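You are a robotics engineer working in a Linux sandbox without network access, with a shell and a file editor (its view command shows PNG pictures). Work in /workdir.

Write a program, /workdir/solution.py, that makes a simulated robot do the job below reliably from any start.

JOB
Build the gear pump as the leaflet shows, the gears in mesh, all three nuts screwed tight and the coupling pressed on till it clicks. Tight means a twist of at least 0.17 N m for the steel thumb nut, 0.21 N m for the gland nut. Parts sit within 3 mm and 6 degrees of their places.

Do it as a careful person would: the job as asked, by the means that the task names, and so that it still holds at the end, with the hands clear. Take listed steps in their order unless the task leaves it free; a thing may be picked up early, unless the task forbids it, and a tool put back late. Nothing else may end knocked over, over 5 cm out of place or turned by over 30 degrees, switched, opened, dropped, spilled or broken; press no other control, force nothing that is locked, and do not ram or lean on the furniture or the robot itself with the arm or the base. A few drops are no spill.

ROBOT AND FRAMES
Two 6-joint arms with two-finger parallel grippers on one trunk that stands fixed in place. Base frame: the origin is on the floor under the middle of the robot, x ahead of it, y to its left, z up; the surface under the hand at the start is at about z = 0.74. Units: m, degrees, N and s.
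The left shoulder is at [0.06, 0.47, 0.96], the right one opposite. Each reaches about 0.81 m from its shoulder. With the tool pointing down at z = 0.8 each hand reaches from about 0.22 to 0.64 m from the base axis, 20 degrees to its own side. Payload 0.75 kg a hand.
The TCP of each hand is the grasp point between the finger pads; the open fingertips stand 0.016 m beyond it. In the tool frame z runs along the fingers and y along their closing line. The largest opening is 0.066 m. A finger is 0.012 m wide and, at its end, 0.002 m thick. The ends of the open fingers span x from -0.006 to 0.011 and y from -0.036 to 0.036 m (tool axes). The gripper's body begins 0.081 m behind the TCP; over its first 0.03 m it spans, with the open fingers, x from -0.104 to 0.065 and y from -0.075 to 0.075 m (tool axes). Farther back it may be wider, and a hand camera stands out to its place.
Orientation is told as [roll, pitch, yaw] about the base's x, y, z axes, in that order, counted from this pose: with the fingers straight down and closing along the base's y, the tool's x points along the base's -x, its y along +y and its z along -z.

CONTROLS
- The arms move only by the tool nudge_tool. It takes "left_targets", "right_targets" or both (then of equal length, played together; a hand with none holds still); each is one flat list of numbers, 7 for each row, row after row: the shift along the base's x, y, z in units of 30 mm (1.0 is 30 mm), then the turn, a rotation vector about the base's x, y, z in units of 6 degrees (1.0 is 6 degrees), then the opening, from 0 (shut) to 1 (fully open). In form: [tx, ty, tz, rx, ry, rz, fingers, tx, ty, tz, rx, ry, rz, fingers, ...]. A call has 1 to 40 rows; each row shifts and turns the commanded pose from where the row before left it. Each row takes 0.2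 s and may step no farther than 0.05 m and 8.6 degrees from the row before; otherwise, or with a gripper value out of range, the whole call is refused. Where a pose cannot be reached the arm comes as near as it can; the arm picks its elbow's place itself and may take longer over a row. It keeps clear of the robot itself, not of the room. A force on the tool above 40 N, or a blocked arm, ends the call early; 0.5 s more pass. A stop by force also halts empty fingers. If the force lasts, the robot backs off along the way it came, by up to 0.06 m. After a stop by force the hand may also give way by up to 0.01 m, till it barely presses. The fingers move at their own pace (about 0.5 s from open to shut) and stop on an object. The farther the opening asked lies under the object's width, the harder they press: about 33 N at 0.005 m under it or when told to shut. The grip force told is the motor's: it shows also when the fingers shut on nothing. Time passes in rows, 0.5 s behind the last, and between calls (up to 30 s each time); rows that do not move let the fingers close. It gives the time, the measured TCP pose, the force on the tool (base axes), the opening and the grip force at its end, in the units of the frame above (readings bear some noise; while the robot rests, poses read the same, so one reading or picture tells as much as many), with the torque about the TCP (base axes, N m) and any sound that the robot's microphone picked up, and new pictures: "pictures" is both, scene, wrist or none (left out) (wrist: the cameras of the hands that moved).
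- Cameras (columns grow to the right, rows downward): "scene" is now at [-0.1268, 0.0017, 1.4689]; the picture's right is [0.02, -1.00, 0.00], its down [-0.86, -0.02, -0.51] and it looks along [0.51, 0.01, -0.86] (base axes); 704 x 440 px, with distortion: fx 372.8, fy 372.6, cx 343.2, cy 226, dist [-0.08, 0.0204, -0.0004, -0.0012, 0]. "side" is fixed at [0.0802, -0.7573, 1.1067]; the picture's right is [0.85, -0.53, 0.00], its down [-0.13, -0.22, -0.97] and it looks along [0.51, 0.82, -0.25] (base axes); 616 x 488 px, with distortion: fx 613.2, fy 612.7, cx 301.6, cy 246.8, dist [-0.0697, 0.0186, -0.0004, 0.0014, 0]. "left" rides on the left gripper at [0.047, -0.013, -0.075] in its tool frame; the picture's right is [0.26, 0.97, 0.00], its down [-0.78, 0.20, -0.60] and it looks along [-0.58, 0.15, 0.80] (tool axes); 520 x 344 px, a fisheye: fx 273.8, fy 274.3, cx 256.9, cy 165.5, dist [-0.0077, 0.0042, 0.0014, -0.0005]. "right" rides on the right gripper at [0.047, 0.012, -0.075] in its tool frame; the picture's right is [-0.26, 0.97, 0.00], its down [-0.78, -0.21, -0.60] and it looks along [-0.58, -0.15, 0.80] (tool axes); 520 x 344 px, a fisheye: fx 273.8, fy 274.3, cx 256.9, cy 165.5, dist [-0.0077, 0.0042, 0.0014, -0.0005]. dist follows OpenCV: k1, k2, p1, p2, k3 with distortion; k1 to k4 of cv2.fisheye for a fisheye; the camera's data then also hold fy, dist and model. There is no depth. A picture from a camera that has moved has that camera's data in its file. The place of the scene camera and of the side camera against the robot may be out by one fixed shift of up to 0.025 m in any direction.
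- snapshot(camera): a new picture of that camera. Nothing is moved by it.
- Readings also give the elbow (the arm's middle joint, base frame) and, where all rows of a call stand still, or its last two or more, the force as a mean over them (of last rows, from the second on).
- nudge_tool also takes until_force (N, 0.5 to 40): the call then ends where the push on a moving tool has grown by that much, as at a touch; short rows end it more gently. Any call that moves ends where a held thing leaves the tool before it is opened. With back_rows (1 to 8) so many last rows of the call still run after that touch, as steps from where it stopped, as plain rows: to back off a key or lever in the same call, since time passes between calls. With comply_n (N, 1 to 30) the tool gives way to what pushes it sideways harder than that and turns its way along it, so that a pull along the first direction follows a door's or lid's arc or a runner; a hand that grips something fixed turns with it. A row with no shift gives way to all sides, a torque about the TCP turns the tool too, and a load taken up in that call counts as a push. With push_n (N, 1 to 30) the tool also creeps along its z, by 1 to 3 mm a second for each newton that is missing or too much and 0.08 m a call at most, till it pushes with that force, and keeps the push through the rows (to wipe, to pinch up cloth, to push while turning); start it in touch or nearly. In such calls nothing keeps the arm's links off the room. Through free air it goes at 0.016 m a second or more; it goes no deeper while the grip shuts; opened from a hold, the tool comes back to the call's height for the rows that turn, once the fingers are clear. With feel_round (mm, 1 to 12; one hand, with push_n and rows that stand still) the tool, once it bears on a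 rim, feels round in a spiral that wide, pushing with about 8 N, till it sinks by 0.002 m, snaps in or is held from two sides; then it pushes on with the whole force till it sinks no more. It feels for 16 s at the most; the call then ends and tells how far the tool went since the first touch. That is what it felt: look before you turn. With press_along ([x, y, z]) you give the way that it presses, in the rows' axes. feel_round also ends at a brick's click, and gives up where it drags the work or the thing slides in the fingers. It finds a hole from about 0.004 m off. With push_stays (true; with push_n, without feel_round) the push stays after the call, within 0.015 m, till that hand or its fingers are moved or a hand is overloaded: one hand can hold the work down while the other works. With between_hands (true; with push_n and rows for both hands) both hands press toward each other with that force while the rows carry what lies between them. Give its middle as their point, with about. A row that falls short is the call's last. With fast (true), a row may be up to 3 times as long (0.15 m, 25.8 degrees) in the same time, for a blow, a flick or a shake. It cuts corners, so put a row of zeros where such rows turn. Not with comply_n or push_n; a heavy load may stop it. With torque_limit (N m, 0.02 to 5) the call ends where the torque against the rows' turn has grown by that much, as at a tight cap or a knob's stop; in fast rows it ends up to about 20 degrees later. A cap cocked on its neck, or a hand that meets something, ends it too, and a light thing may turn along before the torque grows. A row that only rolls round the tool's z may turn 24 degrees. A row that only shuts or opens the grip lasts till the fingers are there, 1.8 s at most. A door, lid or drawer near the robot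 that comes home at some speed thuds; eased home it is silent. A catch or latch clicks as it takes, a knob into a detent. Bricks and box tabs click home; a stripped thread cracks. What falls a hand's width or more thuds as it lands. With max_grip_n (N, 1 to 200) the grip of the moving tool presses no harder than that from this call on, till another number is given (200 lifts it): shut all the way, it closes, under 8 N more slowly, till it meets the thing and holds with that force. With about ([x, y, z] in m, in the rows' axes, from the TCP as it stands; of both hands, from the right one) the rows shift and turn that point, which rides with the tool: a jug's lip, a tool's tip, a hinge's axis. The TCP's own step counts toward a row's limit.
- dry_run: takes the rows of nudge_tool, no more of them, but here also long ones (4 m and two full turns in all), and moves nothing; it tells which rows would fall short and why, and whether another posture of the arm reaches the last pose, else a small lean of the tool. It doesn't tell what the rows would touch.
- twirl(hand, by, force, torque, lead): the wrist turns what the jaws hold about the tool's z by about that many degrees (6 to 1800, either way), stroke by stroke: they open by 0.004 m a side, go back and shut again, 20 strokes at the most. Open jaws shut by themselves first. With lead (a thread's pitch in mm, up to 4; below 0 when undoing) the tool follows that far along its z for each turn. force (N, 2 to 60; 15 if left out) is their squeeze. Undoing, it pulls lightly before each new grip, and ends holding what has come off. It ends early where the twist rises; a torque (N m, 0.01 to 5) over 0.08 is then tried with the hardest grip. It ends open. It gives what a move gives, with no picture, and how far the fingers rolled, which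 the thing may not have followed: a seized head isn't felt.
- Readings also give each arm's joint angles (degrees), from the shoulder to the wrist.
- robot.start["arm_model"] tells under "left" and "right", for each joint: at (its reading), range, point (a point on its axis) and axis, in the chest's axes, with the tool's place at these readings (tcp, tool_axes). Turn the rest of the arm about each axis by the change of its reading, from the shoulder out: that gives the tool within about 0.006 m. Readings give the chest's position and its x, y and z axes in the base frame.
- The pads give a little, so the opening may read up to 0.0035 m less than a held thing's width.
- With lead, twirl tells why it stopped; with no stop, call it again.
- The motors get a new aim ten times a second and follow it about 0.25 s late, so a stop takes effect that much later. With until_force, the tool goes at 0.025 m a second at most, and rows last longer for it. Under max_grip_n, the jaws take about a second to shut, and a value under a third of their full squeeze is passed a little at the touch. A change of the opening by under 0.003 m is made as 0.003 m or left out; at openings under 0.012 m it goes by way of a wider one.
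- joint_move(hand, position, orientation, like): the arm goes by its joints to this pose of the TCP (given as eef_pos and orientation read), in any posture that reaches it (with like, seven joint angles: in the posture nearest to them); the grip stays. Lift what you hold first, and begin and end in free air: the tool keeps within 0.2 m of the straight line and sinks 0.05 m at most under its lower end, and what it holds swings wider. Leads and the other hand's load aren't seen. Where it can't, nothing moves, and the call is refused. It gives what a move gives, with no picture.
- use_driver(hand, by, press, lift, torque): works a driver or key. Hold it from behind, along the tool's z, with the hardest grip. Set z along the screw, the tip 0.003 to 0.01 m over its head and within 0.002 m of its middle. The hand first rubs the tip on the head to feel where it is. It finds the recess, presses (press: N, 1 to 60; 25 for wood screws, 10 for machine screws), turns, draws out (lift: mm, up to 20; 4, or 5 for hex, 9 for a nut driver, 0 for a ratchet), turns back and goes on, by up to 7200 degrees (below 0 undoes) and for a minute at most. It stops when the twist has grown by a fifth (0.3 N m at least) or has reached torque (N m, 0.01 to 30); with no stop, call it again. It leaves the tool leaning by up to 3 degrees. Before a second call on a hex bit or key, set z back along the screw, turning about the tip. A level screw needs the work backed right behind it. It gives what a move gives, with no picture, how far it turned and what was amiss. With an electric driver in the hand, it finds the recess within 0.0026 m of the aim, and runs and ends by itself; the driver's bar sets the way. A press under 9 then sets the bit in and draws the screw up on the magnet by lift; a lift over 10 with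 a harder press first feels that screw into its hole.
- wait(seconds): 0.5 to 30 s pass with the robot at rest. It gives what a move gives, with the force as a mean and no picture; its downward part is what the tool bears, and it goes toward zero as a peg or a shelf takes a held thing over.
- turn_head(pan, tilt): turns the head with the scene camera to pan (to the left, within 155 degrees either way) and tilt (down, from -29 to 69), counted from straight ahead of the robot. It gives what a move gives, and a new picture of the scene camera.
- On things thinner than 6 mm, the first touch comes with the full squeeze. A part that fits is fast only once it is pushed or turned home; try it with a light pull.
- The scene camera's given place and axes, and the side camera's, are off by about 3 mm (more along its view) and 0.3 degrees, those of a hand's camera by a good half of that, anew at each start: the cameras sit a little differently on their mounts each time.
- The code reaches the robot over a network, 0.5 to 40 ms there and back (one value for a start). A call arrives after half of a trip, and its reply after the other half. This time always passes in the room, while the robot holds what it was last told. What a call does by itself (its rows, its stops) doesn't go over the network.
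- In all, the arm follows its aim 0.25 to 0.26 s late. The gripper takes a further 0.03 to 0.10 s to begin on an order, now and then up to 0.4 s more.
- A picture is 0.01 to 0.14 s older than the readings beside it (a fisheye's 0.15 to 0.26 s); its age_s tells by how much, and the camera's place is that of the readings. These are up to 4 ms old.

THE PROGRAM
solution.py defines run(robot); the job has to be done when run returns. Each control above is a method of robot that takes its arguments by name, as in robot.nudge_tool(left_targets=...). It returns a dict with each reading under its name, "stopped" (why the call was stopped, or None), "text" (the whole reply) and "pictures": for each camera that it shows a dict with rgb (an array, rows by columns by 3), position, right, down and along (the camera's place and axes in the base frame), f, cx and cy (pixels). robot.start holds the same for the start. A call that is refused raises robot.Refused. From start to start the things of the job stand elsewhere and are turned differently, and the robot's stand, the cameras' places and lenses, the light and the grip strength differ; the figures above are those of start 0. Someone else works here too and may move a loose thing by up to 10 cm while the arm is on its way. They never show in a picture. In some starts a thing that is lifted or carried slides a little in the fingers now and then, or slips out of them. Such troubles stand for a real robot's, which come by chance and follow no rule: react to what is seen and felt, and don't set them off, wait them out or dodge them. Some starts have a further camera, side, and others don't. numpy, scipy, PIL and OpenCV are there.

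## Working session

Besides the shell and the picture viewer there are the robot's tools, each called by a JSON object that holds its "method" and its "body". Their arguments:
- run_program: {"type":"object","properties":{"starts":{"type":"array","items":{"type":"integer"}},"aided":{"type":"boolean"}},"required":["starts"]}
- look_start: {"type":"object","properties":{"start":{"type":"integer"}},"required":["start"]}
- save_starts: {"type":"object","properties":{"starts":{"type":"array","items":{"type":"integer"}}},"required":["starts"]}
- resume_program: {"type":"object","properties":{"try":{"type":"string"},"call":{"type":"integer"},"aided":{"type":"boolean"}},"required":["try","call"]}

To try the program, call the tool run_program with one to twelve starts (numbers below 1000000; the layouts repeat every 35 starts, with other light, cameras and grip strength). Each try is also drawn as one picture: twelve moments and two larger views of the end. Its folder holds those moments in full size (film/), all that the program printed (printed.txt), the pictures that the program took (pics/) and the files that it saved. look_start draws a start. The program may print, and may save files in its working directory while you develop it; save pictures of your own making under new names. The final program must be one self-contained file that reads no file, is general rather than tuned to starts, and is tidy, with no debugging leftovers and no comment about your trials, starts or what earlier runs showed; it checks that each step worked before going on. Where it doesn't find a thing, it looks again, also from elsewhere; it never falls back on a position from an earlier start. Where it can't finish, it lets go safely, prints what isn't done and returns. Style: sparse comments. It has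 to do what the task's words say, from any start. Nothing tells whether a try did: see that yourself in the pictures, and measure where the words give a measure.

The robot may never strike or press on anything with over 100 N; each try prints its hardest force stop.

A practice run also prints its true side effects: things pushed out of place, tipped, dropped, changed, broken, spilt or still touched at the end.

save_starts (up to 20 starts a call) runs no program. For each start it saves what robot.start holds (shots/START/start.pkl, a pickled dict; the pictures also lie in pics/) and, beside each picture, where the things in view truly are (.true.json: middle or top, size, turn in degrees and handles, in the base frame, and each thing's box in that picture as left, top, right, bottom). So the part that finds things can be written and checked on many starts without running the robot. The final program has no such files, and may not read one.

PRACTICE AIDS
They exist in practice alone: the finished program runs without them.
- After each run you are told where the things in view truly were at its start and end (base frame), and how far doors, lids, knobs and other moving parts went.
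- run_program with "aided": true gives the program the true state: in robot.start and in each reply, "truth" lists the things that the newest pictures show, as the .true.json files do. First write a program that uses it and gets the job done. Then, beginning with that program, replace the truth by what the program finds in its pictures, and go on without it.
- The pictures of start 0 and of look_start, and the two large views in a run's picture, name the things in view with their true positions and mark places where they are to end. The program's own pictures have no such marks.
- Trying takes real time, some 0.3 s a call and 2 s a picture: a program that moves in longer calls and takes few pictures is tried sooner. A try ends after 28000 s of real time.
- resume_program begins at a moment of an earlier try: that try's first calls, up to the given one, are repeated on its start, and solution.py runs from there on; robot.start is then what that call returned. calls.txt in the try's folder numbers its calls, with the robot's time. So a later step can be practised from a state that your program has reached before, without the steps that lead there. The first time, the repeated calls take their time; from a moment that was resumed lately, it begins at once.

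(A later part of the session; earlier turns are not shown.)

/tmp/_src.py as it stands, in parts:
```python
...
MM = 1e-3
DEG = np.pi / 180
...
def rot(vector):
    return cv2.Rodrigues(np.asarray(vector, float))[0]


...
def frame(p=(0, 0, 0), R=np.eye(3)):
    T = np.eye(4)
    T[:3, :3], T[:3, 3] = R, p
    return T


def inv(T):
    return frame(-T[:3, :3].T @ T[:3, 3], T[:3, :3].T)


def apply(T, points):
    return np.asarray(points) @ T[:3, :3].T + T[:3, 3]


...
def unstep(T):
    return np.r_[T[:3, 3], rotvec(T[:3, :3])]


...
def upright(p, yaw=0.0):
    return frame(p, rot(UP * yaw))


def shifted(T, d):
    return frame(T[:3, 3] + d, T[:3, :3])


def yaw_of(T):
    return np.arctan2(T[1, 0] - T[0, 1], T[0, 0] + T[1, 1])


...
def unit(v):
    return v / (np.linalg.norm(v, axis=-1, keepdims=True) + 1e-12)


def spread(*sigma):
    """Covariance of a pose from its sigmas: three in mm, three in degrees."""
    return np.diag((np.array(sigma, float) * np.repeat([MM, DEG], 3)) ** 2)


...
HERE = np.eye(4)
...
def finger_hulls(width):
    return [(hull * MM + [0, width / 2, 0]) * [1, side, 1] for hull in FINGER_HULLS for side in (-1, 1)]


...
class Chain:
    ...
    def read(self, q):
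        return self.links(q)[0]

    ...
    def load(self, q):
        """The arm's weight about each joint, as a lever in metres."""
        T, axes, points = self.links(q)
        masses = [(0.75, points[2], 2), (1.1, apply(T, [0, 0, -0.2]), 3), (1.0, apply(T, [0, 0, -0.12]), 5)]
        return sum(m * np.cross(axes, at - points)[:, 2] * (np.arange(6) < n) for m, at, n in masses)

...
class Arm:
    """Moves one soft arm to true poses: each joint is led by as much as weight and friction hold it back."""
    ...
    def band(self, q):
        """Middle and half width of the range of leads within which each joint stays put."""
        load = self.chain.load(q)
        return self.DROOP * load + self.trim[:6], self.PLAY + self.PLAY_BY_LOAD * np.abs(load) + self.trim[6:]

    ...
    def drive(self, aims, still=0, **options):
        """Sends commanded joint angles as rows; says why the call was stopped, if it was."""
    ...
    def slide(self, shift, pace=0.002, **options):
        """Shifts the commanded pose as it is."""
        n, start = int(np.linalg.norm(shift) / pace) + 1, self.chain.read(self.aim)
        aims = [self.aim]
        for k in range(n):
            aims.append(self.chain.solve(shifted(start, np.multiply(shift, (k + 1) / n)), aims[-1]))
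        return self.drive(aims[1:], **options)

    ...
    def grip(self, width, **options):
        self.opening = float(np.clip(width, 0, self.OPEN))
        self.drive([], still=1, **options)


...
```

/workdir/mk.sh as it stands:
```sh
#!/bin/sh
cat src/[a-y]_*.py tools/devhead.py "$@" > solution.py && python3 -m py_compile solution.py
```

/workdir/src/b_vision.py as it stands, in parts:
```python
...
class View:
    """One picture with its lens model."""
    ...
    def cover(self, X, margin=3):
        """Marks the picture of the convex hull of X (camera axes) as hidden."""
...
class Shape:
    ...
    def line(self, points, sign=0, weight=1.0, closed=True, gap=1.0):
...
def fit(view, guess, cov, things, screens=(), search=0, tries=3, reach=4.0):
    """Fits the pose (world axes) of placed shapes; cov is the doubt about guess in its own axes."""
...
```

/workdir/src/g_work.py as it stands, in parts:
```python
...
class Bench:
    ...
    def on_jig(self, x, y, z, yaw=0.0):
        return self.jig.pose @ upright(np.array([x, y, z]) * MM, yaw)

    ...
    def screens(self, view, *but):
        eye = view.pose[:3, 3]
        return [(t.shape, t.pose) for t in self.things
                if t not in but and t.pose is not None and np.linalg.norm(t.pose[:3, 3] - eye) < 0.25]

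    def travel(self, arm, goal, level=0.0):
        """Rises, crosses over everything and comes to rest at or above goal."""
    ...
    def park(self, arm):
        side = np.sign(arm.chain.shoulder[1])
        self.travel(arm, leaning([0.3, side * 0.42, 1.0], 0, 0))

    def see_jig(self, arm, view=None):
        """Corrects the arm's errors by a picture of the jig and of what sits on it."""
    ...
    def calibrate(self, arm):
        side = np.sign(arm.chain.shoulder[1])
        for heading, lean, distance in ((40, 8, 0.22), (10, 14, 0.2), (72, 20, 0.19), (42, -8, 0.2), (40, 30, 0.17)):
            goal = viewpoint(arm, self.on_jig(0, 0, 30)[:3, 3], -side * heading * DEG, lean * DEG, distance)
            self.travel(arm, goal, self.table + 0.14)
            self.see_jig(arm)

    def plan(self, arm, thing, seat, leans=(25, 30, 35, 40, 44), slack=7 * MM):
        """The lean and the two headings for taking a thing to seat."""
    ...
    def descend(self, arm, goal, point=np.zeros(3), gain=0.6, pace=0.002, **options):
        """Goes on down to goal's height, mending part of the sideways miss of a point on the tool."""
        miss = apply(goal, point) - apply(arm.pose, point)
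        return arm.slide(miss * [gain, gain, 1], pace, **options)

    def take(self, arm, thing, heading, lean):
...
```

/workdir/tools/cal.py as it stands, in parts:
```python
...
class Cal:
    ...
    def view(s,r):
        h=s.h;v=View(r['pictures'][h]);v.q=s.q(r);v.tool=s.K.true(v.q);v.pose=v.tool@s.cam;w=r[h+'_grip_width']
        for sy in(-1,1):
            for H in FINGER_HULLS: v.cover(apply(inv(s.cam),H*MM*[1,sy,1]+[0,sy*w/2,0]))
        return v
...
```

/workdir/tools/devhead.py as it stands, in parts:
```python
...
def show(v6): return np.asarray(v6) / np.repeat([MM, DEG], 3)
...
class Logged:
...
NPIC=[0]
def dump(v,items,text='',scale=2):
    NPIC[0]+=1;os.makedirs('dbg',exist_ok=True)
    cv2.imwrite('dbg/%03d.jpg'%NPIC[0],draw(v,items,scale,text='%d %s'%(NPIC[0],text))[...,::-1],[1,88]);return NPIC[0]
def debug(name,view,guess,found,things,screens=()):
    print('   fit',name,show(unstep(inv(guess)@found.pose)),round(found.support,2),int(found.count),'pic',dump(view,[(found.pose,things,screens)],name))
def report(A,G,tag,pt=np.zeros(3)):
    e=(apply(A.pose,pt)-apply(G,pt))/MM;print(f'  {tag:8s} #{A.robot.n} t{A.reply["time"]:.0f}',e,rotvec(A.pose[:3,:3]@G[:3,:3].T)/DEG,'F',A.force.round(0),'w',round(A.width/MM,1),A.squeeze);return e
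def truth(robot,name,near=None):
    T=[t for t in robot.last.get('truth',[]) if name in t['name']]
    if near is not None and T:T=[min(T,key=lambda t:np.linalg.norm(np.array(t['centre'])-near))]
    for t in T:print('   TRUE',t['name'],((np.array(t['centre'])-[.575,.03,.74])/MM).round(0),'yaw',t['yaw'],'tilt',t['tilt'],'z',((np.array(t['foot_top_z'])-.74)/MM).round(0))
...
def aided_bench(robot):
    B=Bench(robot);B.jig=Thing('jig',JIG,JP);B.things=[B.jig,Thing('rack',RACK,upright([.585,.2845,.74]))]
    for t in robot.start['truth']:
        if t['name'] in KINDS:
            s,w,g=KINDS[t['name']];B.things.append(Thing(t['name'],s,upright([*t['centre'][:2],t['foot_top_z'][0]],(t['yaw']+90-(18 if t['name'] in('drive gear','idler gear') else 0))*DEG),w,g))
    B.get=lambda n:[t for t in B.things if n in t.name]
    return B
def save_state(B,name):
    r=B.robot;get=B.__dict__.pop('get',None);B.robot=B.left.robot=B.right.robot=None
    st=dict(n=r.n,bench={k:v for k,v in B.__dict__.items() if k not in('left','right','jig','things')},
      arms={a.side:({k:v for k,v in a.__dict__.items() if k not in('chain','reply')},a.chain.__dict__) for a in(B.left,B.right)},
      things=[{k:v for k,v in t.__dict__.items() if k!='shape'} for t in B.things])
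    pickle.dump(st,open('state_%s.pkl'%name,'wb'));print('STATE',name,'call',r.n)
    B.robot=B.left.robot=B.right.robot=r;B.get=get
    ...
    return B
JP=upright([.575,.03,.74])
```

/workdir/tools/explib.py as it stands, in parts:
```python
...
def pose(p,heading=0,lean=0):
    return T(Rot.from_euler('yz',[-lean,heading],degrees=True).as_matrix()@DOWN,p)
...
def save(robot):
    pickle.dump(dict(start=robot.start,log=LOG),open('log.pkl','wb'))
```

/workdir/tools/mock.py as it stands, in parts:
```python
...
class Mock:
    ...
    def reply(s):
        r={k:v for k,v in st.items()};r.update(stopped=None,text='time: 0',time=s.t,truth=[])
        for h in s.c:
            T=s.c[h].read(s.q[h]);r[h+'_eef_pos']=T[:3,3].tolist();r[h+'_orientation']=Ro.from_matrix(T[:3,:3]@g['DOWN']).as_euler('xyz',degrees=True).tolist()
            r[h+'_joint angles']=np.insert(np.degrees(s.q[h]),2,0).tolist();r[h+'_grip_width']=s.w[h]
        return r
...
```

```bash
cd /workdir; ls runs/016_start0 runs/016_start0/dbg | head -80; cat runs/016_start0/printed.txt | head -70; cat tools/dev.py; cat tools/mont.py
```

```text
runs/016_start0:
calls.txt
dbg
film
film.png
pics
printed.txt
solution.py
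state_pins.pkl

runs/016_start0/dbg:
001.jpg
002.jpg
003.jpg
004.jpg
005.jpg
006.jpg
007.jpg
008.jpg
009.jpg
010.jpg
011.jpg
012.jpg
013.jpg
014.jpg
015.jpg
016.jpg
017.jpg
018.jpg
019.jpg
020.jpg
021.jpg
022.jpg
023.jpg
024.jpg
025.jpg
026.jpg
027.jpg
028.jpg
029.jpg
030.jpg
031.jpg
032.jpg
033.jpg
034.jpg
035.jpg
036.jpg
037.jpg
038.jpg
039.jpg
040.jpg
041.jpg
042.jpg
043.jpg
044.jpg
045.jpg
046.jpg
047.jpg
048.jpg
049.jpg
050.jpg
051.jpg
052.jpg
053.jpg
054.jpg
055.jpg
056.jpg
057.jpg
058.jpg
059.jpg
   fit jig [-5.17  0.95 -2.01  0.55  0.78 -1.9 ] 0.88 421 pic 1
   fit jig [ 0.29 -0.49  0.16 -0.21 -0.12 -0.02] 0.84 411 pic 2
   fit jig [ 0.81  0.76  0.93  0.11  0.17 -0.06] 0.9 380 pic 3
   fit jig [-0.15 -0.72  0.37 -0.06 -0.08  0.05] 0.88 384 pic 4
   fit jig [ 0.2  -0.5   0.45  0.04  0.09  0.03] 0.84 309 pic 5
carbon bush 35.0 24.595681564244202 -21.905278635924965
   fit carbon bush [-0.03 -1.73  0.04  0.01 -0.01  0.32] 0.63 48 pic 6
   fit carbon bush [-0.05 -0.29 -0.05  0.01 -0.01  0.  ] 0.62 56 pic 7
   fit carbon bush [ 0.09 -0.17 -0.36 -0.01  0.01  0.09] 0.57 55 pic 8
  shut     #22 t36 [ 0.74  0.44 -1.  ] [ 0.03 -0.11  0.05] F [-4.  6.  3.] w 14.2 33.2
   TRUE carbon bush [-159.   56.    7.] yaw -119.0 tilt 0 z [ 0. 14.]
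   fit held [ 0.59  1.13 -0.15 -1.87  1.27  0.01] 0.65 36 pic 9
   fit jig [ 0.07 -0.24  0.16 -0.02  0.12  0.03] 0.76 364 pic 10
   fit held [ 0.44  0.88 -1.25 -1.5   1.08 -0.  ] 0.61 36 pic 11
  10       #30 t47 [ 0.47  0.02 -0.78] [-0.09 -0.04 -0.04] F [ 1. -2.  3.] w 14.2 32.9
  3        #31 t48 [-0.54  0.92 -0.89] [-0.06  0.1   0.21] F [-2.  2.  3.] w 14.2 32.4
   fit jig [-0.37 -0.09  0.01 -0.04  0.22 -0.01] 0.77 306 pic 12
   fit held [ 0.89 -0.56 -0.94  0.17  0.12  0.  ] 0.54 34 pic 13
   TRUE carbon bush [ 0. 14. 49.] yaw -166.0 tilt 0 z [42. 56.]
  in       #33 t50 [0.39 0.57 4.52] [-0.16 -0.22  0.17] F [-3.  4.  5.] w 14.2 33.7
   fit held [-0.22 -1.61 -0.45  0.35  0.59  0.  ] 0.7 43 pic 14
   TRUE carbon bush [ 1. 13. 49.] yaw -166.0 tilt 0 z [42. 56.]
  4        #36 t53 [ 0.68 -0.41 -0.3 ] [ 0.1  -0.   -0.02] F [-0. -0.  4.] w 14.2 33.6
  in       #37 t55 [ 1.3  -1.73  4.48] [-0.32 -0.55 -0.43] F [ 6. -6.  7.] w 14.2 32.8
   fit held [-0.17 -0.48 -0.95  0.4  -0.02  0.  ] 0.42 27 pic 15
   TRUE carbon bush [ 2. 11. 49.] yaw -166.0 tilt 0 z [42. 56.]
  4        #40 t58 [-0.77  0.72  0.09] [ 0.14 -0.   -0.15] F [-10.  10.   4.] w 14.2 33.4
  in       #41 t59 [ 0.18 -0.48  4.53] [-0.06 -0.23 -0.18] F [-16.  14.   9.] w 14.2 32.9
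   fit held [-0.29 -0.51 -0.76 -0.43 -0.74  0.  ] 0.71 44 pic 16
   TRUE carbon bush [ 1. 12. 49.] yaw -166.0 tilt 0 z [42. 55.]
  4        #44 t62 [-0.41  1.03 -0.88] [ 0.18 -0.26 -0.04] F [ 1. -2.  4.] w 14.2 32.9
  in       #45 t64 [-0.2   0.59  4.62] [-0.08 -0.23 -0.02] F [-10.   9.   8.] w 14.2 33.0
   fit held [-0.12 -0.96 -0.68  0.42  0.14  0.  ] 0.67 42 pic 17
   TRUE carbon bush [ 1. 13. 49.] yaw -166.0 tilt 0 z [42. 56.]
  4        #48 t67 [-0.42  0.07  0.72] [-0.21 -0.11 -0.13] F [-11.  10.   2.] w 14.2 33.0
   TRUE carbon bush [-1. 11. 46.] yaw -179.0 tilt 28 z [35. 57.]
   TRUE carbon bush [-1. 11. 46.] yaw -179.0 tilt 28 z [35. 57.]
carbon bush 35.0 23.008411037740515 -41.51573128902828
   fit carbon bush [-2.45 -0.09 -0.14  0.   -0.01 -0.09] 0.72 56 pic 20
   fit carbon bush [-0.22 -0.08 -0.27 -0.01 -0.01  0.01] 0.62 56 pic 21
   fit carbon bush [ 0.09  0.14 -0.19 -0.01  0.01  0.02] 0.59 55 pic 22
  shut     #62 t84 [ 0.08 -2.22  0.47] [-0.37  0.07  0.11] F [-2.  5.  3.] w 14.5 32.8
   TRUE carbon bush [-212.   94.    8.] yaw -52.0 tilt 1 z [ 1. 15.]
   fit held [ 1.12 -2.26  0.68  0.28  1.98  0.  ] 0.58 33 pic 23
   fit jig [ 0.41 -0.03 -0.03 -0.02 -0.08 -0.05] 0.73 320 pic 24
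   fit held [ 1.2  -2.1   0.49  0.7   1.46  0.  ] 0.65 38 pic 25
  10       #70 t96 [ 0.71 -3.04  3.77] [-0.66 -0.52 -0.03] F [-2.  0.  4.] w 14.5 33.3
  3        #71 t98 [ 1.94 -1.91  1.7 ] [-0.82 -0.52  0.06] F [ 2. -0.  4.] w 14.5 32.6
   fit jig [-0.13 -0.08 -0.05  0.03  0.05  0.06] 0.66 303 pic 26
   fit held [ 0.65 -2.09  0.64  0.42  0.97  0.  ] 0.55 32 pic 27
   TRUE carbon bush [  1. -16.  55.] yaw -117.0 tilt 1 z [48. 62.]
  in       #73 t100 [ 1.16 -0.87  2.1 ] [-0.95 -0.7   0.07] F [ 2. -3.  4.] w 14.5 32.6
   fit held [ 0.31 -0.55  0.82  1.04  0.81  0.  ] 0.38 15 pic 28
   TRUE carbon bush [  0. -15.  49.] yaw -116.0 tilt 1 z [42. 56.]
  4        #76 t103 [ 0.92 -0.7   1.37] [-0.18 -0.21  0.1 ] F [-6.  6.  4.] w 14.5 32.9
  in       #77 t105 [ 1.82 -1.62  2.56] [-0.47 -0.54  0.11] F [ 1. -2.  2.] w 14.5 32.9
   fit held [ 0.37 -1.99  0.81  0.88  0.15 -0.  ] 0.53 29 pic 29
   TRUE carbon bush [  1. -16.  49.] yaw -116.0 tilt 1 z [42. 56.]
  4        #80 t108 [-0.01  0.13 -0.05] [-0.12 -0.14  0.1 ] F [ 2. -0.  3.] w 14.5 32.9
  in       #81 t110 [ 0.31 -0.11  2.38] [-0.19 -0.22  0.11] F [-6.  6.  7.] w 14.5 33.2
   fit held [ 0.38 -1.87  0.81 -0.28 -0.04 -0.  ] 0.51 29 pic 30
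   TRUE carbon bush [ -1. -15.  49.] yaw -116.0 tilt 1 z [42. 56.]
  4        #84 t113 [-1.21  0.22 -1.17] [-0.18  0.09  0.13] F [-11.   9.   3.] w 14.5 33.2
  in       #85 t114 [ 0.94 -1.41  2.38] [-0.36 -0.15  0.14] F [-11.  11.   6.] w 14.5 33.1
   fit held [ 0.55 -1.93  0.75  0.79  0.13 -0.  ] 0.52 30 pic 31
   TRUE carbon bush [  0. -16.  49.] yaw -116.0 tilt 1 z [42. 56.]
  4        #88 t118 [-1.03 -0.5  -2.2 ] [-0.14  0.26 -0.13] F [-14.  12.   3.] w 14.5 33.0
   TRUE carbon bush [ -1. -13.  48.] yaw -111.0 tilt 19 z [38. 58.]
   TRUE carbon bush [  1. -12.  46.] yaw -110.0 tilt 38 z [34. 57.]
dowel pin 44.0 49.01302147971758 -51.34113928821849
import sys,pickle,glob,json,os
sys.path.insert(0,'/workdir/tools')
def load_src(pattern='[a-y]_*.py'):
    g={}
    code=''.join(open(f).read() for f in sorted(glob.glob('/workdir/src/'+pattern)))
    open('/tmp/_src.py','w').write(code)
    exec(compile(code,'/tmp/_src.py','exec'),g);return g
globals().update({k:v for k,v in load_src().items() if not k.startswith('__')})
from PIL import Image
np.set_printoptions(precision=2,suppress=True,linewidth=200)
def bright(v): return (255*(v.rgb/max(120,np.percentile(v.rgb,98))).clip(0,1)**.7).astype(np.uint8)
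def draw(v,items,scale=2,crop=None,mask=True,text=''):
    im=bright(v)
    if mask: im[v.free==0]=(im[v.free==0]*[.8,.8,1]).astype(np.uint8)
    x0,y0,x1,y1=crop or (0,0,im.shape[1],im.shape[0])
    im=cv2.resize(im[y0:y1,x0:x1],None,fx=scale,fy=scale,interpolation=cv2.INTER_CUBIC)
    for it in items:
        pose,things=it[:2];screens=it[2] if len(it)>2 else ()
        T=inv(v.pose)@pose;o=Outline(v,T,things,[(s,inv(pose)@p) for s,p in screens])
        if not len(o):continue
        off,q=o.match(v,1.5)
        for u,a,b in zip(o.uv,off,q):
            c=(0,255,0) if abs(a)<.8 and b>.4 else (255,0,0)
            p=((u-[x0,y0])+.5)*scale-.5
            cv2.circle(im,(int(p[0]*16),int(p[1]*16)),int(8*max(1,scale*.5)),c,-1,cv2.LINE_AA,4)
    cv2.putText(im,text,(3,14),0,.5,(255,255,0),1,cv2.LINE_AA)
    return im
def sheet(ims,cols,out='/workdir/pics/m.png'):
    h=max(i.shape[0] for i in ims);w=max(i.shape[1] for i in ims);rows=(len(ims)+cols-1)//cols
    M=np.zeros((rows*h,cols*w,3),np.uint8)
    for k,i in enumerate(ims):M[k//cols*h:k//cols*h+i.shape[0],k%cols*w:k%cols*w+i.shape[1]]=i
    Image.fromarray(M).save(out)
def show(v6): return np.asarray(v6)/np.repeat([MM,DEG],3)
import sys
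from PIL import Image, ImageDraw
def mont(files,out,cols=3,scale=1.0,rot=False,crop=None):
    ims=[Image.open(f).convert('RGB') for f in files]
    if crop: ims=[i.crop(crop) for i in ims]
    if rot: ims=[i.rotate(180) for i in ims]
    ims=[i.resize((int(i.width*scale),int(i.height*scale)),Image.LANCZOS) for i in ims]
    w=max(i.width for i in ims);h=max(i.height for i in ims)
    rows=(len(ims)+cols-1)//cols
    M=Image.new('RGB',(w*cols,h*rows))
    d=ImageDraw.Draw(M)
    for k,(i,f) in enumerate(zip(ims,files)):
        M.paste(i,(w*(k%cols),h*(k//cols)));d.text((w*(k%cols)+3,h*(k//cols)+3),f.split('/')[-1],fill=(255,255,0))
    M.save(out)
if __name__=='__main__':
    mont(sys.argv[4:],sys.argv[1],int(sys.argv[2]),float(sys.argv[3]))
```

```bash
cd /workdir; python3 tools/mont.py pics/m.png 2 0.8 runs/016_start0/dbg/007.jpg runs/016_start0/dbg/008.jpg runs/016_start0/dbg/009.jpg runs/016_start0/dbg/013.jpg
```

```text
(no output)
```

View /workdir/pics/m.png

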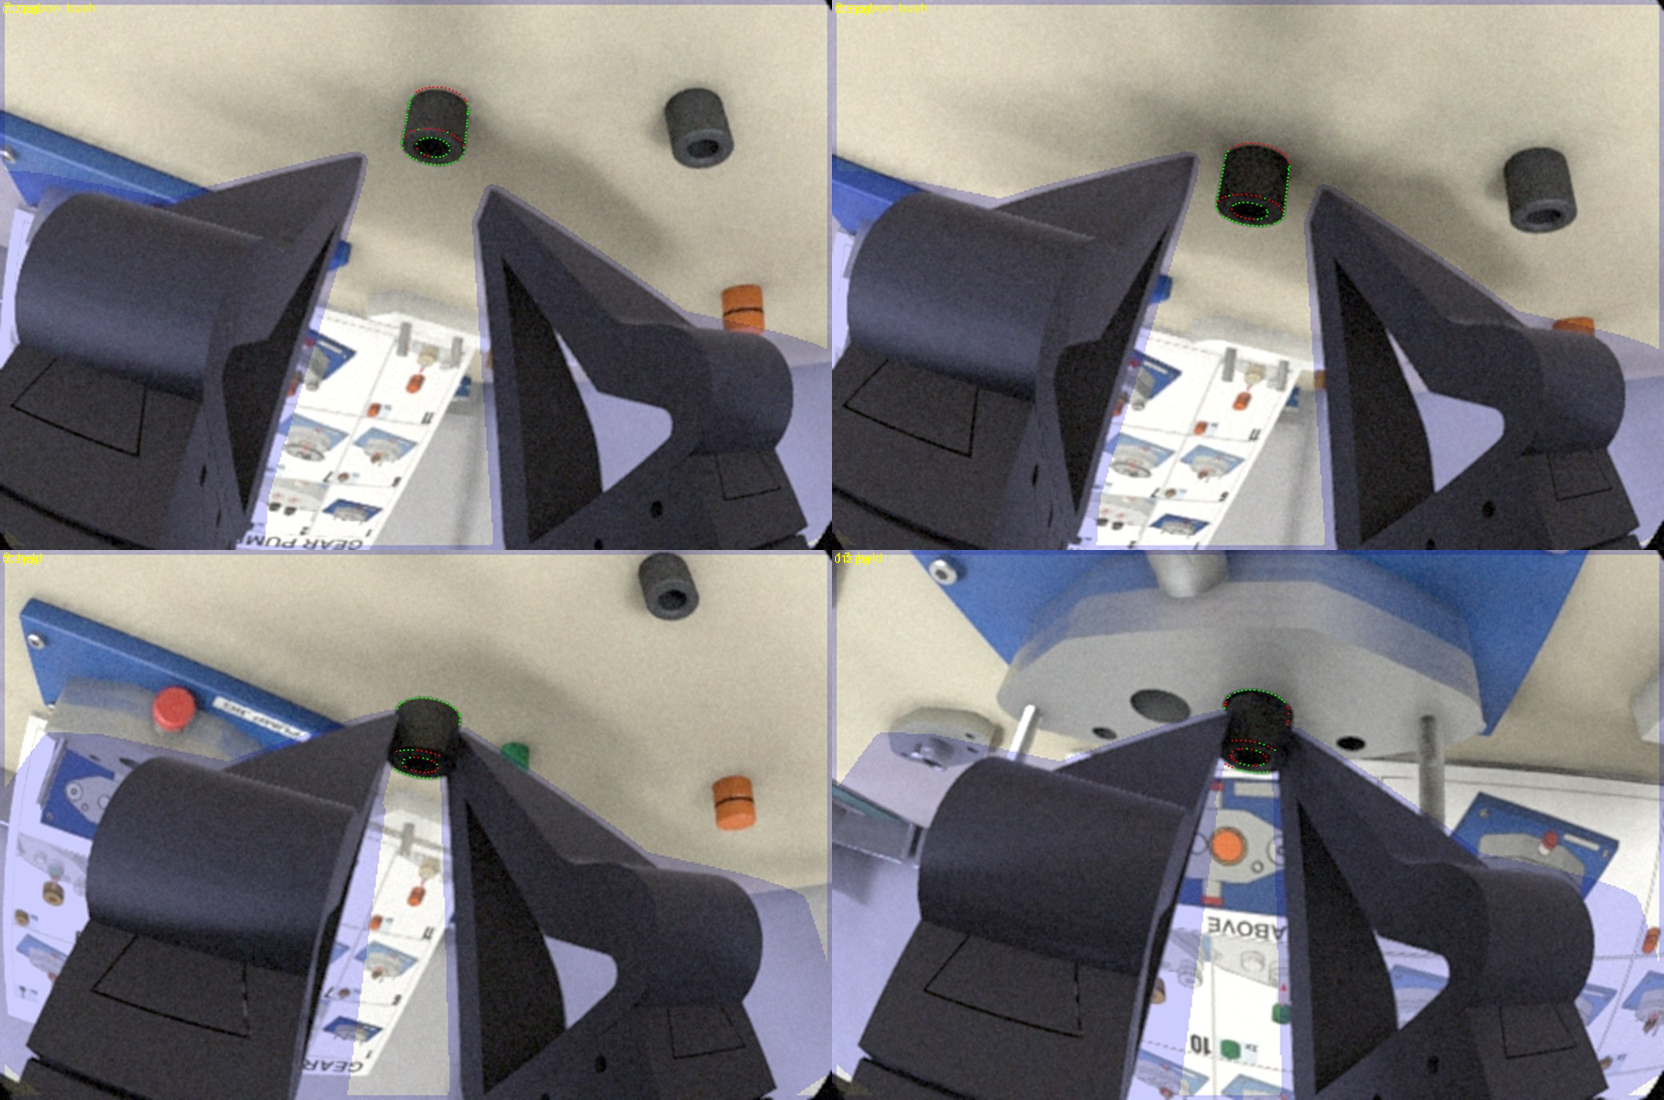

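```bash
cd /workdir; ls runs/016_start0/pics | head -30; cat tools/parts1.py | head -80; cat tools/ba.py
```

```text
000_left.json
000_left.png
000_right.json
000_right.png
000_scene.json
000_scene.png
000_side.json
000_side.png
006_left.json
006_left.png
009_left.json
009_left.png
011_left.json
011_left.png
014_left.json
014_left.png
016_left.json
016_left.png
020_left.json
020_left.png
023_left.json
023_left.png
026_left.json
026_left.png
031_left.json
031_left.png
036_left.json
036_left.png
039_left.json
039_left.png
from dev import *
from ba import ba
V=[]
for p,pose,free in pickle.load(open('/workdir/tools/partviews.pkl','rb')):
    v=View(p);v.pose=shifted(pose,[.005,0,.0012]);v.free=free;V.append(v)
def N(p):return type('P',(),p)
def tube(p):
    p=N(p);return Shape().block(circle(0,0,p.r),0,p.h).rim(circle(0,0,p.ri),p.h,1,.7)
def coup(p):
    p=N(p);return Shape().block(circle(0,0,p.r),0,p.h).rim(circle(0,0,p.r),p.g0,-1,.5).rim(circle(0,0,p.r),p.g1,1,.5)
def nut(p):
    p=N(p);return Shape().block(circle(0,0,p.r),p.z0,p.h,top=0,foot=.3,side=.3).rim(circle(0,0,p.rt),p.h).rim(circle(0,0,p.ri),p.hi,1,1.5).block(circle(0,0,p.rc),0,p.z0,top=0,foot=.3,side=.3)
def gland(p):
    p=N(p);return Shape().block(circle(0,0,p.r),0,p.h,top=0).rim(circle(0,0,p.rt),p.h).rim(circle(0,0,p.ri),p.hi,1,1.)
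def plate(p,h):
    s=Shape().block(lozenge(p.hw,p.fl,54,p.er),0,h,foot=.5,side=.3)
    for b in(-1,1): s.rim(circle(0,b*54,p.sr),h,1,2).rim(circle(14,b*36,p.dr),h,1,2)
    return s
def case(p):
    p=N(p);s=plate(p,p.h)
    a=np.linspace(-.45,np.pi+.45,30)
    for b in(-1,1): s.line(np.c_[b*p.cr*np.cos(a),b*(12.5+p.cr*np.sin(a)),np.full(30,p.h)],closed=False,weight=.7)
    return s
def cover(p):
    p=N(p);s=plate(p,p.h)
    s.block(circle(0,-12.5,p.br),p.h,p.bh,foot=.3,side=.3).block(circle(0,12.5,p.gr),p.h,p.gh,foot=.3,side=.3).rim(circle(0,12.5,p.gi),p.gh,1)
    return s
def rack(p):
    p=N(p);return Shape().block(rectangle(-p.w,p.w,p.y0,p.y1),0,p.h,foot=.3,side=.3)
def teeth(ro,rr,wr,wm,rm,wt):
    out=[]
    for k in range(10):
        a=k*np.pi/5;R=np.array([[np.cos(a),np.sin(a)],[-np.sin(a),np.cos(a)]])
        out.append(np.array([[rr,-wr],[rm,-wm],[ro,-wt],[ro,wt],[rm,wm],[rr,wr]])@R)
    return out
def gear(p):
    p=N(p);s=Shape()
    for t in teeth(p.ro,p.rr,p.wr,p.wm,12,.3):
        s.block(t,p.z0,p.z1,0,0,.7)
        for z in(p.z0,p.z1): s.line(np.c_[t,np.full(6,z)],closed=False,weight=.7)
    s.block(circle(0,0,9.5,10),p.z0,p.z1,0,0,0)
    s.block(circle(0,0,p.sr,24),p.z1,p.h-1,0,0,.5).rim(circle(0,0,p.tr),p.h,0,.5)
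    return s
def pin(p):
    p=N(p);return Shape().block(circle(0,0,p.r,24),p.z0,p.h-1,0,.5,1).rim(circle(0,0,p.tr),p.h,0,.5)
JOBS=dict(
 bush=(tube,dict(r=7.6,h=14,ri=4.3),[9,10,5,6],(.416,.087,0),['h']),
 seal=(tube,dict(r=7.2,h=14,ri=4.2),[5,6,9,10,7],(.473,.183,0),['h']),
 coup=(coup,dict(r=12.4,h=24,g0=12,g1=13.5),[7,8],(.389,.285,0),['h']),
 nut=(nut,dict(r=11,rt=10.5,h=20,z0=8,ri=3.2,hi=19.7,rc=7.5),[20,21,22],(.388,-.088,0),['h']),
 gland=(gland,dict(r=15,rt=14.5,h=20,ri=4.8,hi=19.5),[17,18,19],(.362,-.218,0),['h']),
 case=(case,dict(hw=28.1,fl=27,er=13.1,h=16,sr=3.4,dr=3.6,cr=15.5),[11,12,13,17,18],(.494,-.177,-3),[]),
 cover=(cover,dict(hw=28.1,fl=27,er=13.1,h=10,sr=3.4,dr=3.6,br=8,bh=20,gr=10,gh=24,gi=7.5),[14,15,16],(.658,-.192,13),[]),
 rack=(rack,dict(w=20,y0=-24,y1=186,h=14),[0,1,2,3,4,7,8],(.585,.202,0),[]),
 drive=(gear,dict(ro=15,rr=9.5,wr=2,wm=1.8,z0=15,z1=30,sr=4,tr=3.,h=86),[1,2,3,4],(.585,.364,0),[]),
 idler=(gear,dict(ro=15,rr=9.5,wr=2,wm=1.8,z0=15,z1=30,sr=4,tr=3.,h=47.5),[0,1,2,3],(.585,.304,0),[]),
 pin=(pin,dict(r=3.6,z0=14,h=39,tr=2.7),[0,1,3],(.585,.25,0),[]))
ims=[]
for name in sys.argv[1:]:
    build,P,idx,(x,y,a),fixed=JOBS[name];W=[V[i] for i in idx];G=upright([x,y,.74],a*DEG);S=build(P)
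    ys=.01 if build in(tube,coup,nut,gland,pin) else 1.5 if build!=gear else 3
    c=spread(2,2,.5,.2,.2,ys)
    if build==gear:
        G=upright([x,y,.74],-7*DEG);c=spread(1,1,.5,.2,.2,1)
    poses=[fit(v,G,c,[(S,HERE)],search=12,reach=4).pose for v in W]
    G=upright(np.r_[np.median([p[:2,3] for p in poses],0),.74],np.median([yaw_of(p) for p in poses]))
    print('==',name,G[:3,3]*1000,yaw_of(G)/DEG)
    P,poses=ba(W,[G]*len(W),build,P,fixed,reaches=(5,4,4,3,3,2,2,1.5,1.5),covs=[spread(.5,.5,.4,.15,.15,min(ys,.5))]*len(W),psig=2)
    print(np.array([show(unstep(inv(G)@p))[:3] for p in poses]).tolist().__repr__() if 0 else np.array([show(unstep(inv(G)@p))[:3] for p in poses]).ravel())
    S=build(P)
    for v,p in list(zip(W,poses))[:3]:
        uv=Outline(v,inv(v.pose)@p,[(S,HERE)]).uv;lo=np.maximum(uv.min(0)-10,0).astype(int);hi=(uv.max(0)+10).astype(int)
        ims.append(draw(v,[(p,[(S,HERE)])],min(5,560/(hi-lo)[0],300/(hi-lo)[1]),crop=(*lo,*hi),text=name,mask=False))
sheet(ims,3 if 'case' in sys.argv else 6)
from dev import *
def ba(V,poses,build,P,fixed=(),reaches=(6,6,5,4,4,3,3,2,2,1.5,1.5),psig=3.,covs=None,screens=None,verbose=True):
    P=dict(P);names=[k for k in P if k not in fixed];n=len(names);P0=dict(P);poses=list(poses);poses0=list(poses)
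    I=np.eye(4)
    for r in reaches:
        S=build(P);Sd=[[build({**P,k:P[k]+sg*1e-5}) for sg in(1,-1)] for k in names]
        rows=[];sup=[]
        for i,v in enumerate(V):
            T=inv(v.pose)@poses[i];sc=[(s,inv(poses[i])@p) for s,p in (screens[i] if screens else ())]
            o=Outline(v,T,[(S,I)],sc)
            if len(o)<5: rows.append(None);sup.append(0);continue
            off,q=o.match(v,r)
            Jp=np.einsum('ni,nij->nj',o.normal,o.slopes(v,T));Jg=np.zeros((len(o),n))
            eye=inv(T)[:3,3];e=S.outline_from(eye)
            from scipy.spatial import cKDTree
            idx=cKDTree(e[:,:3]).query(o.points)[1]
            for j in range(n):
                for sg,Sx in zip((1,-1),Sd[j]):
                    e2=Sx.outline_from(eye)
                    if e2.shape==e.shape and np.abs(e2-e)[:,:3].max()<1e-6:
                        Jg[:,j]=sg*((v.project(apply(T,e2[idx,:3]))-o.uv)*o.normal).sum(1)/1e-5;break
            rows.append((Jp,Jg,off,q*o.weight));sup.append(((np.abs(off)<.8)*q*o.weight).sum()/o.weight.sum())
        d=np.zeros(n+6*len(V))
        for width in(r,r/2,r/3,r/3):
            H=np.zeros((len(d),len(d)));b=np.zeros(len(d))
            H[:n,:n]+=np.eye(n)/psig**2;b[:n]-=np.array([P[k]-P0[k] for k in names])/psig**2
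            for i,row in enumerate(rows):
                ix=np.r_[np.arange(n),n+6*i+np.arange(6)];pr=np.linalg.inv(covs[i] if covs else spread(10,10,10,3,3,3))
                H[np.ix_(ix[n:],ix[n:])]+=pr;b[ix[n:]]-=pr@unstep(inv(poses0[i])@poses[i])
                if row is None:continue
                Jp,Jg,off,w=row;J=np.c_[Jg,Jp];w=w/(1+((off-J@d[ix])/width)**2)**2/.5**2
                H[np.ix_(ix,ix)]+=(J.T*w)@J;b[ix]+=(J.T*w)@off
            d=np.linalg.solve(H,b)
        for j,k in enumerate(names):P[k]+=d[j]
        poses=[p@step(d[n+6*i:n+6*i+6]) for i,p in enumerate(poses)]
    sd=np.sqrt(np.diag(np.linalg.inv(H))[:n])
    if verbose: print(' '.join(f'{k}={P[k]:.2f}({s:.2f})' for k,s in zip(names,sd)));print('support',np.array(sup))
    return P,poses
```

```bash
cd /workdir; python3 - <<'E'
from PIL import Image
import numpy as np,glob
fs=['runs/016_start0/pics/%03d_left.png'%k for k in (20,23,26,31)]
print(sorted(glob.glob('runs/016_start0/pics/*.png'))[:20])
ims=[]
for f in fs:
    im=np.array(Image.open(f).convert('RGB')).astype(float)
    im=(255*(im/200).clip(0,1)**.5).astype(np.uint8)
    ims.append(Image.fromarray(im).crop((220,30,320,160)).resize((400,520),Image.BICUBIC).rotate(180))
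M=Image.new('RGB',(1600,520))
for k,i in enumerate(ims):M.paste(i,(400*k,0))
M.save('pics/m.png')
E
```

```text
['runs/016_start0/pics/000_left.png', 'runs/016_start0/pics/000_right.png', 'runs/016_start0/pics/000_scene.png', 'runs/016_start0/pics/000_side.png', 'runs/016_start0/pics/006_left.png', 'runs/016_start0/pics/009_left.png', 'runs/016_start0/pics/011_left.png', 'runs/016_start0/pics/014_left.png', 'runs/016_start0/pics/016_left.png', 'runs/016_start0/pics/020_left.png', 'runs/016_start0/pics/023_left.png', 'runs/016_start0/pics/026_left.png', 'runs/016_start0/pics/031_left.png', 'runs/016_start0/pics/036_left.png', 'runs/016_start0/pics/039_left.png', 'runs/016_start0/pics/042_left.png', 'runs/016_start0/pics/046_left.png', 'runs/016_start0/pics/051_left.png', 'runs/016_start0/pics/056_left.png', 'runs/016_start0/pics/061_left.png']
```

View /workdir/pics/m.png

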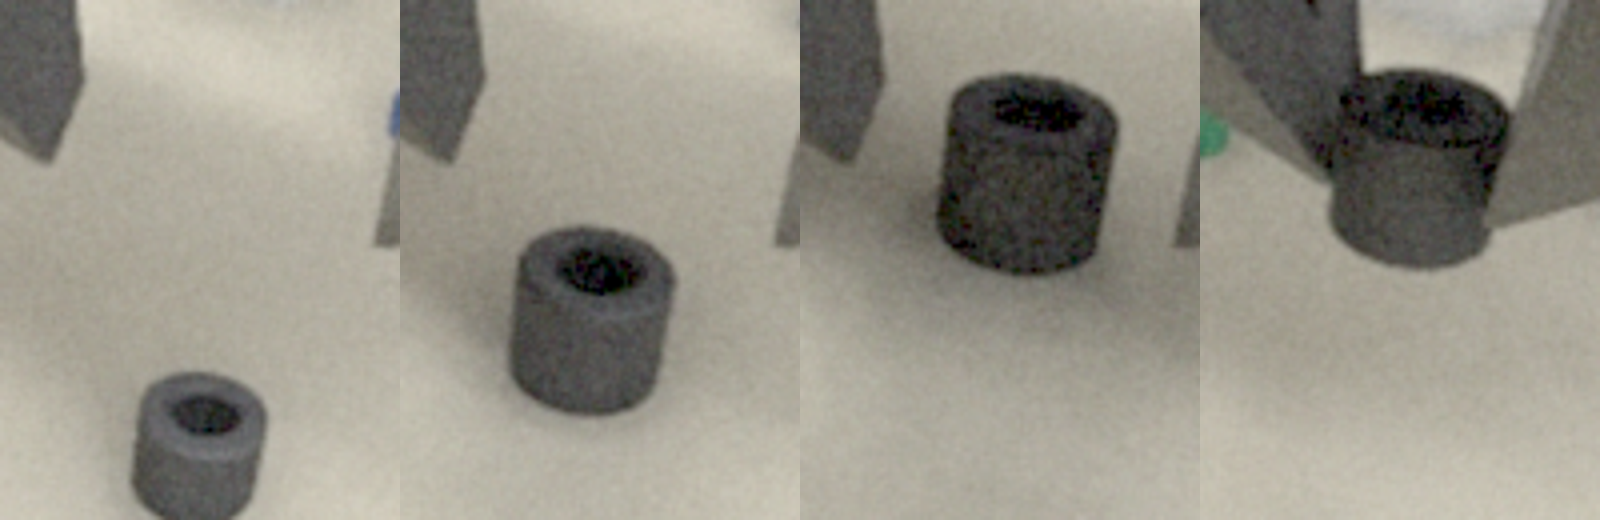

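```bash
cd /workdir; python3 - <<'E'
s=open('tools/devhead.py').read()
s=s.replace('''def debug(name,view,guess,found,things,screens=()):
    print(''','''def debug(name,view,guess,found,things,screens=()):
    A=getattr(view,'arm',None)
    pickle.dump(dict(n=NPIC[0]+1,name=name,sum=int(view.rgb.sum(dtype=float)),pose=view.pose,guess=guess,found=found.pose,support=found.support,
       **(dict(lens=A.lens,width=A.width,tool=A.pose,q=A.q,side=A.side,call=A.robot.n,truth=A.reply.get('truth')) if A else {})),open('views.pkl','ab'))
    print(''')
s=s.replace('''JP=upright''','''_look=Arm.look
def look(s):
    v=_look(s);v.arm=s;return v
Arm.look=look
JP=upright''')
open('tools/devhead.py','w').write(s)
E
cat >> tools/dev.py <<'E'
def views(run):
    ims={}
    for f in glob.glob(f'/workdir/runs/{run}/pics/*.png'):
        rgb=np.array(Image.open(f).convert('RGB'));ims[int(rgb.sum(dtype=float))]=f
    out=[];fh=open(f'/workdir/runs/{run}/views.pkl','rb')
    while True:
        try:m=pickle.load(fh)
        except EOFError:break
        f=ims.get(m['sum'])
        if f is None:continue
        def make(f=f,m=m):
            p=json.load(open(f[:-4]+'.json'));p['rgb']=np.array(Image.open(f).convert('RGB'));v=View(p);v.pose=m['pose']
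            if 'lens' in m:
                for hull in finger_hulls(m['width']):v.cover(apply(inv(m['lens']),hull))
            return v
        m['view']=make;m['file']=f;out.append(m)
    return out
E
cat runs/016_start0/pics/020_left.json
cat > exp9.py <<'E'
def inhand(B,arm,th,held,v,cov=spread(1,1,1,2,2,.01)):
    g=arm.pose@held;things=[(th.shape,HERE)];sc=B.screens(v,th);f=fit(v,g,cov,things,sc,search=5);debug('held '+th.name,v,g,f,things,sc);return inv(arm.pose)@f.pose
def centred(held):
    z=held[:3,2]*[1,0,1];R=rot(np.cross(held[:3,2],unit(z)))@held[:3,:3]
    return frame(held[:3,3]*[1,0,1],R)
def run(robot):
    robot=Logged(robot);B=aided_bench(robot);L,R=B.left,B.right
    B.park(R);B.calibrate(L)
    for th,seat,rim,deep in[(B.get('bush')[0],(0,12.5),42,4),(B.get('bush')[1],(0,-12.5),42,4),(B.get('pin')[0],(14,-36),42,9),(B.get('pin')[1],(14,36),42,9)]:
        S=B.on_jig(*seat,rim);lean,h1,h2=B.plan(L,th,shifted(S,[0,0,-deep*MM+1.5*MM]));print(th.name,lean/DEG,h1/DEG,h2/DEG)
        held=centred(B.take(L,th,h1,lean));truth(robot,th.name,th.pose[:3,3])
        L.line(shifted(L.pose,[0,0,.02]),.005);L.line(shifted(L.pose,[0,0,.03]),.015);inhand(B,L,th,held,L.look())
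        S=S@upright([0,0,0],h2-h1+yaw_of(th.pose));th.pose=None
        def over(z):return shifted(S,[0,0,z*MM])@inv(held)
        B.travel(L,over(45));L.line(over(25),.015);v=L.look();th.pose=L.pose@held;B.see_jig(L,v);inhand(B,L,th,held,v)
        L.line(over(10),.005);report(L,over(10),'10',held[:3,3])
        B.descend(L,over(2),held[:3,3]);report(L,over(2),'2',held[:3,3])
        v=L.look();th.pose=L.pose@held;B.see_jig(L,v);inhand(B,L,th,held,v);truth(robot,th.name,S[:3,3])
        for k in range(3):
            L.drive([],still=2,push_n=6,feel_round=3+k,press_along=[0,0,-1]);e=report(L,over(0),'felt',held[:3,3])
            v=L.look();th.pose=L.pose@held;inhand(B,L,th,held,v);truth(robot,th.name,S[:3,3])
            if e[2]<-2.5:break
        L.grip(th.width+.007);report(L,over(0),'open',held[:3,3]);dump(L.look(),[]);truth(robot,th.name,S[:3,3])
        L.slide([0,0,.04],.01);L.lost=True;report(L,over(40),'up',held[:3,3]);print(show(unstep(inv(L.chain.read(L.q+L.band(L.q)[0]))@L.chain.read(L.aim))));dump(L.look(),[]);truth(robot,th.name,S[:3,3])
        th.pose=B.on_jig(*seat,28)
    save_state(B,'pins')
E
./mk.sh exp9.py && python3 tools/mock.py | tail -3
```

```text
{"position": [0.3321, 0.0366, 0.8433], "right": [-0.5834, 0.8032, -0.121], "down": [0.1975, 0.2847, 0.938], "along": [0.7878, 0.5233, -0.3247], "f": 273.8, "cx": 256.9, "cy": 165.5, "fy": 274.3, "dist": [-0.0077, 0.0042, 0.0014, -0.0005], "model": "fisheye", "age_s": 0.209}  up       #132 t161 [ 0.06 -0.    2.  ] [-0.04 -0.04 -0.03] F [-0. -0. -0.] w 14.8 0.0
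[ 9.81 -0.81 10.13  0.32  1.19 -0.18]
STATE pins call 133
```

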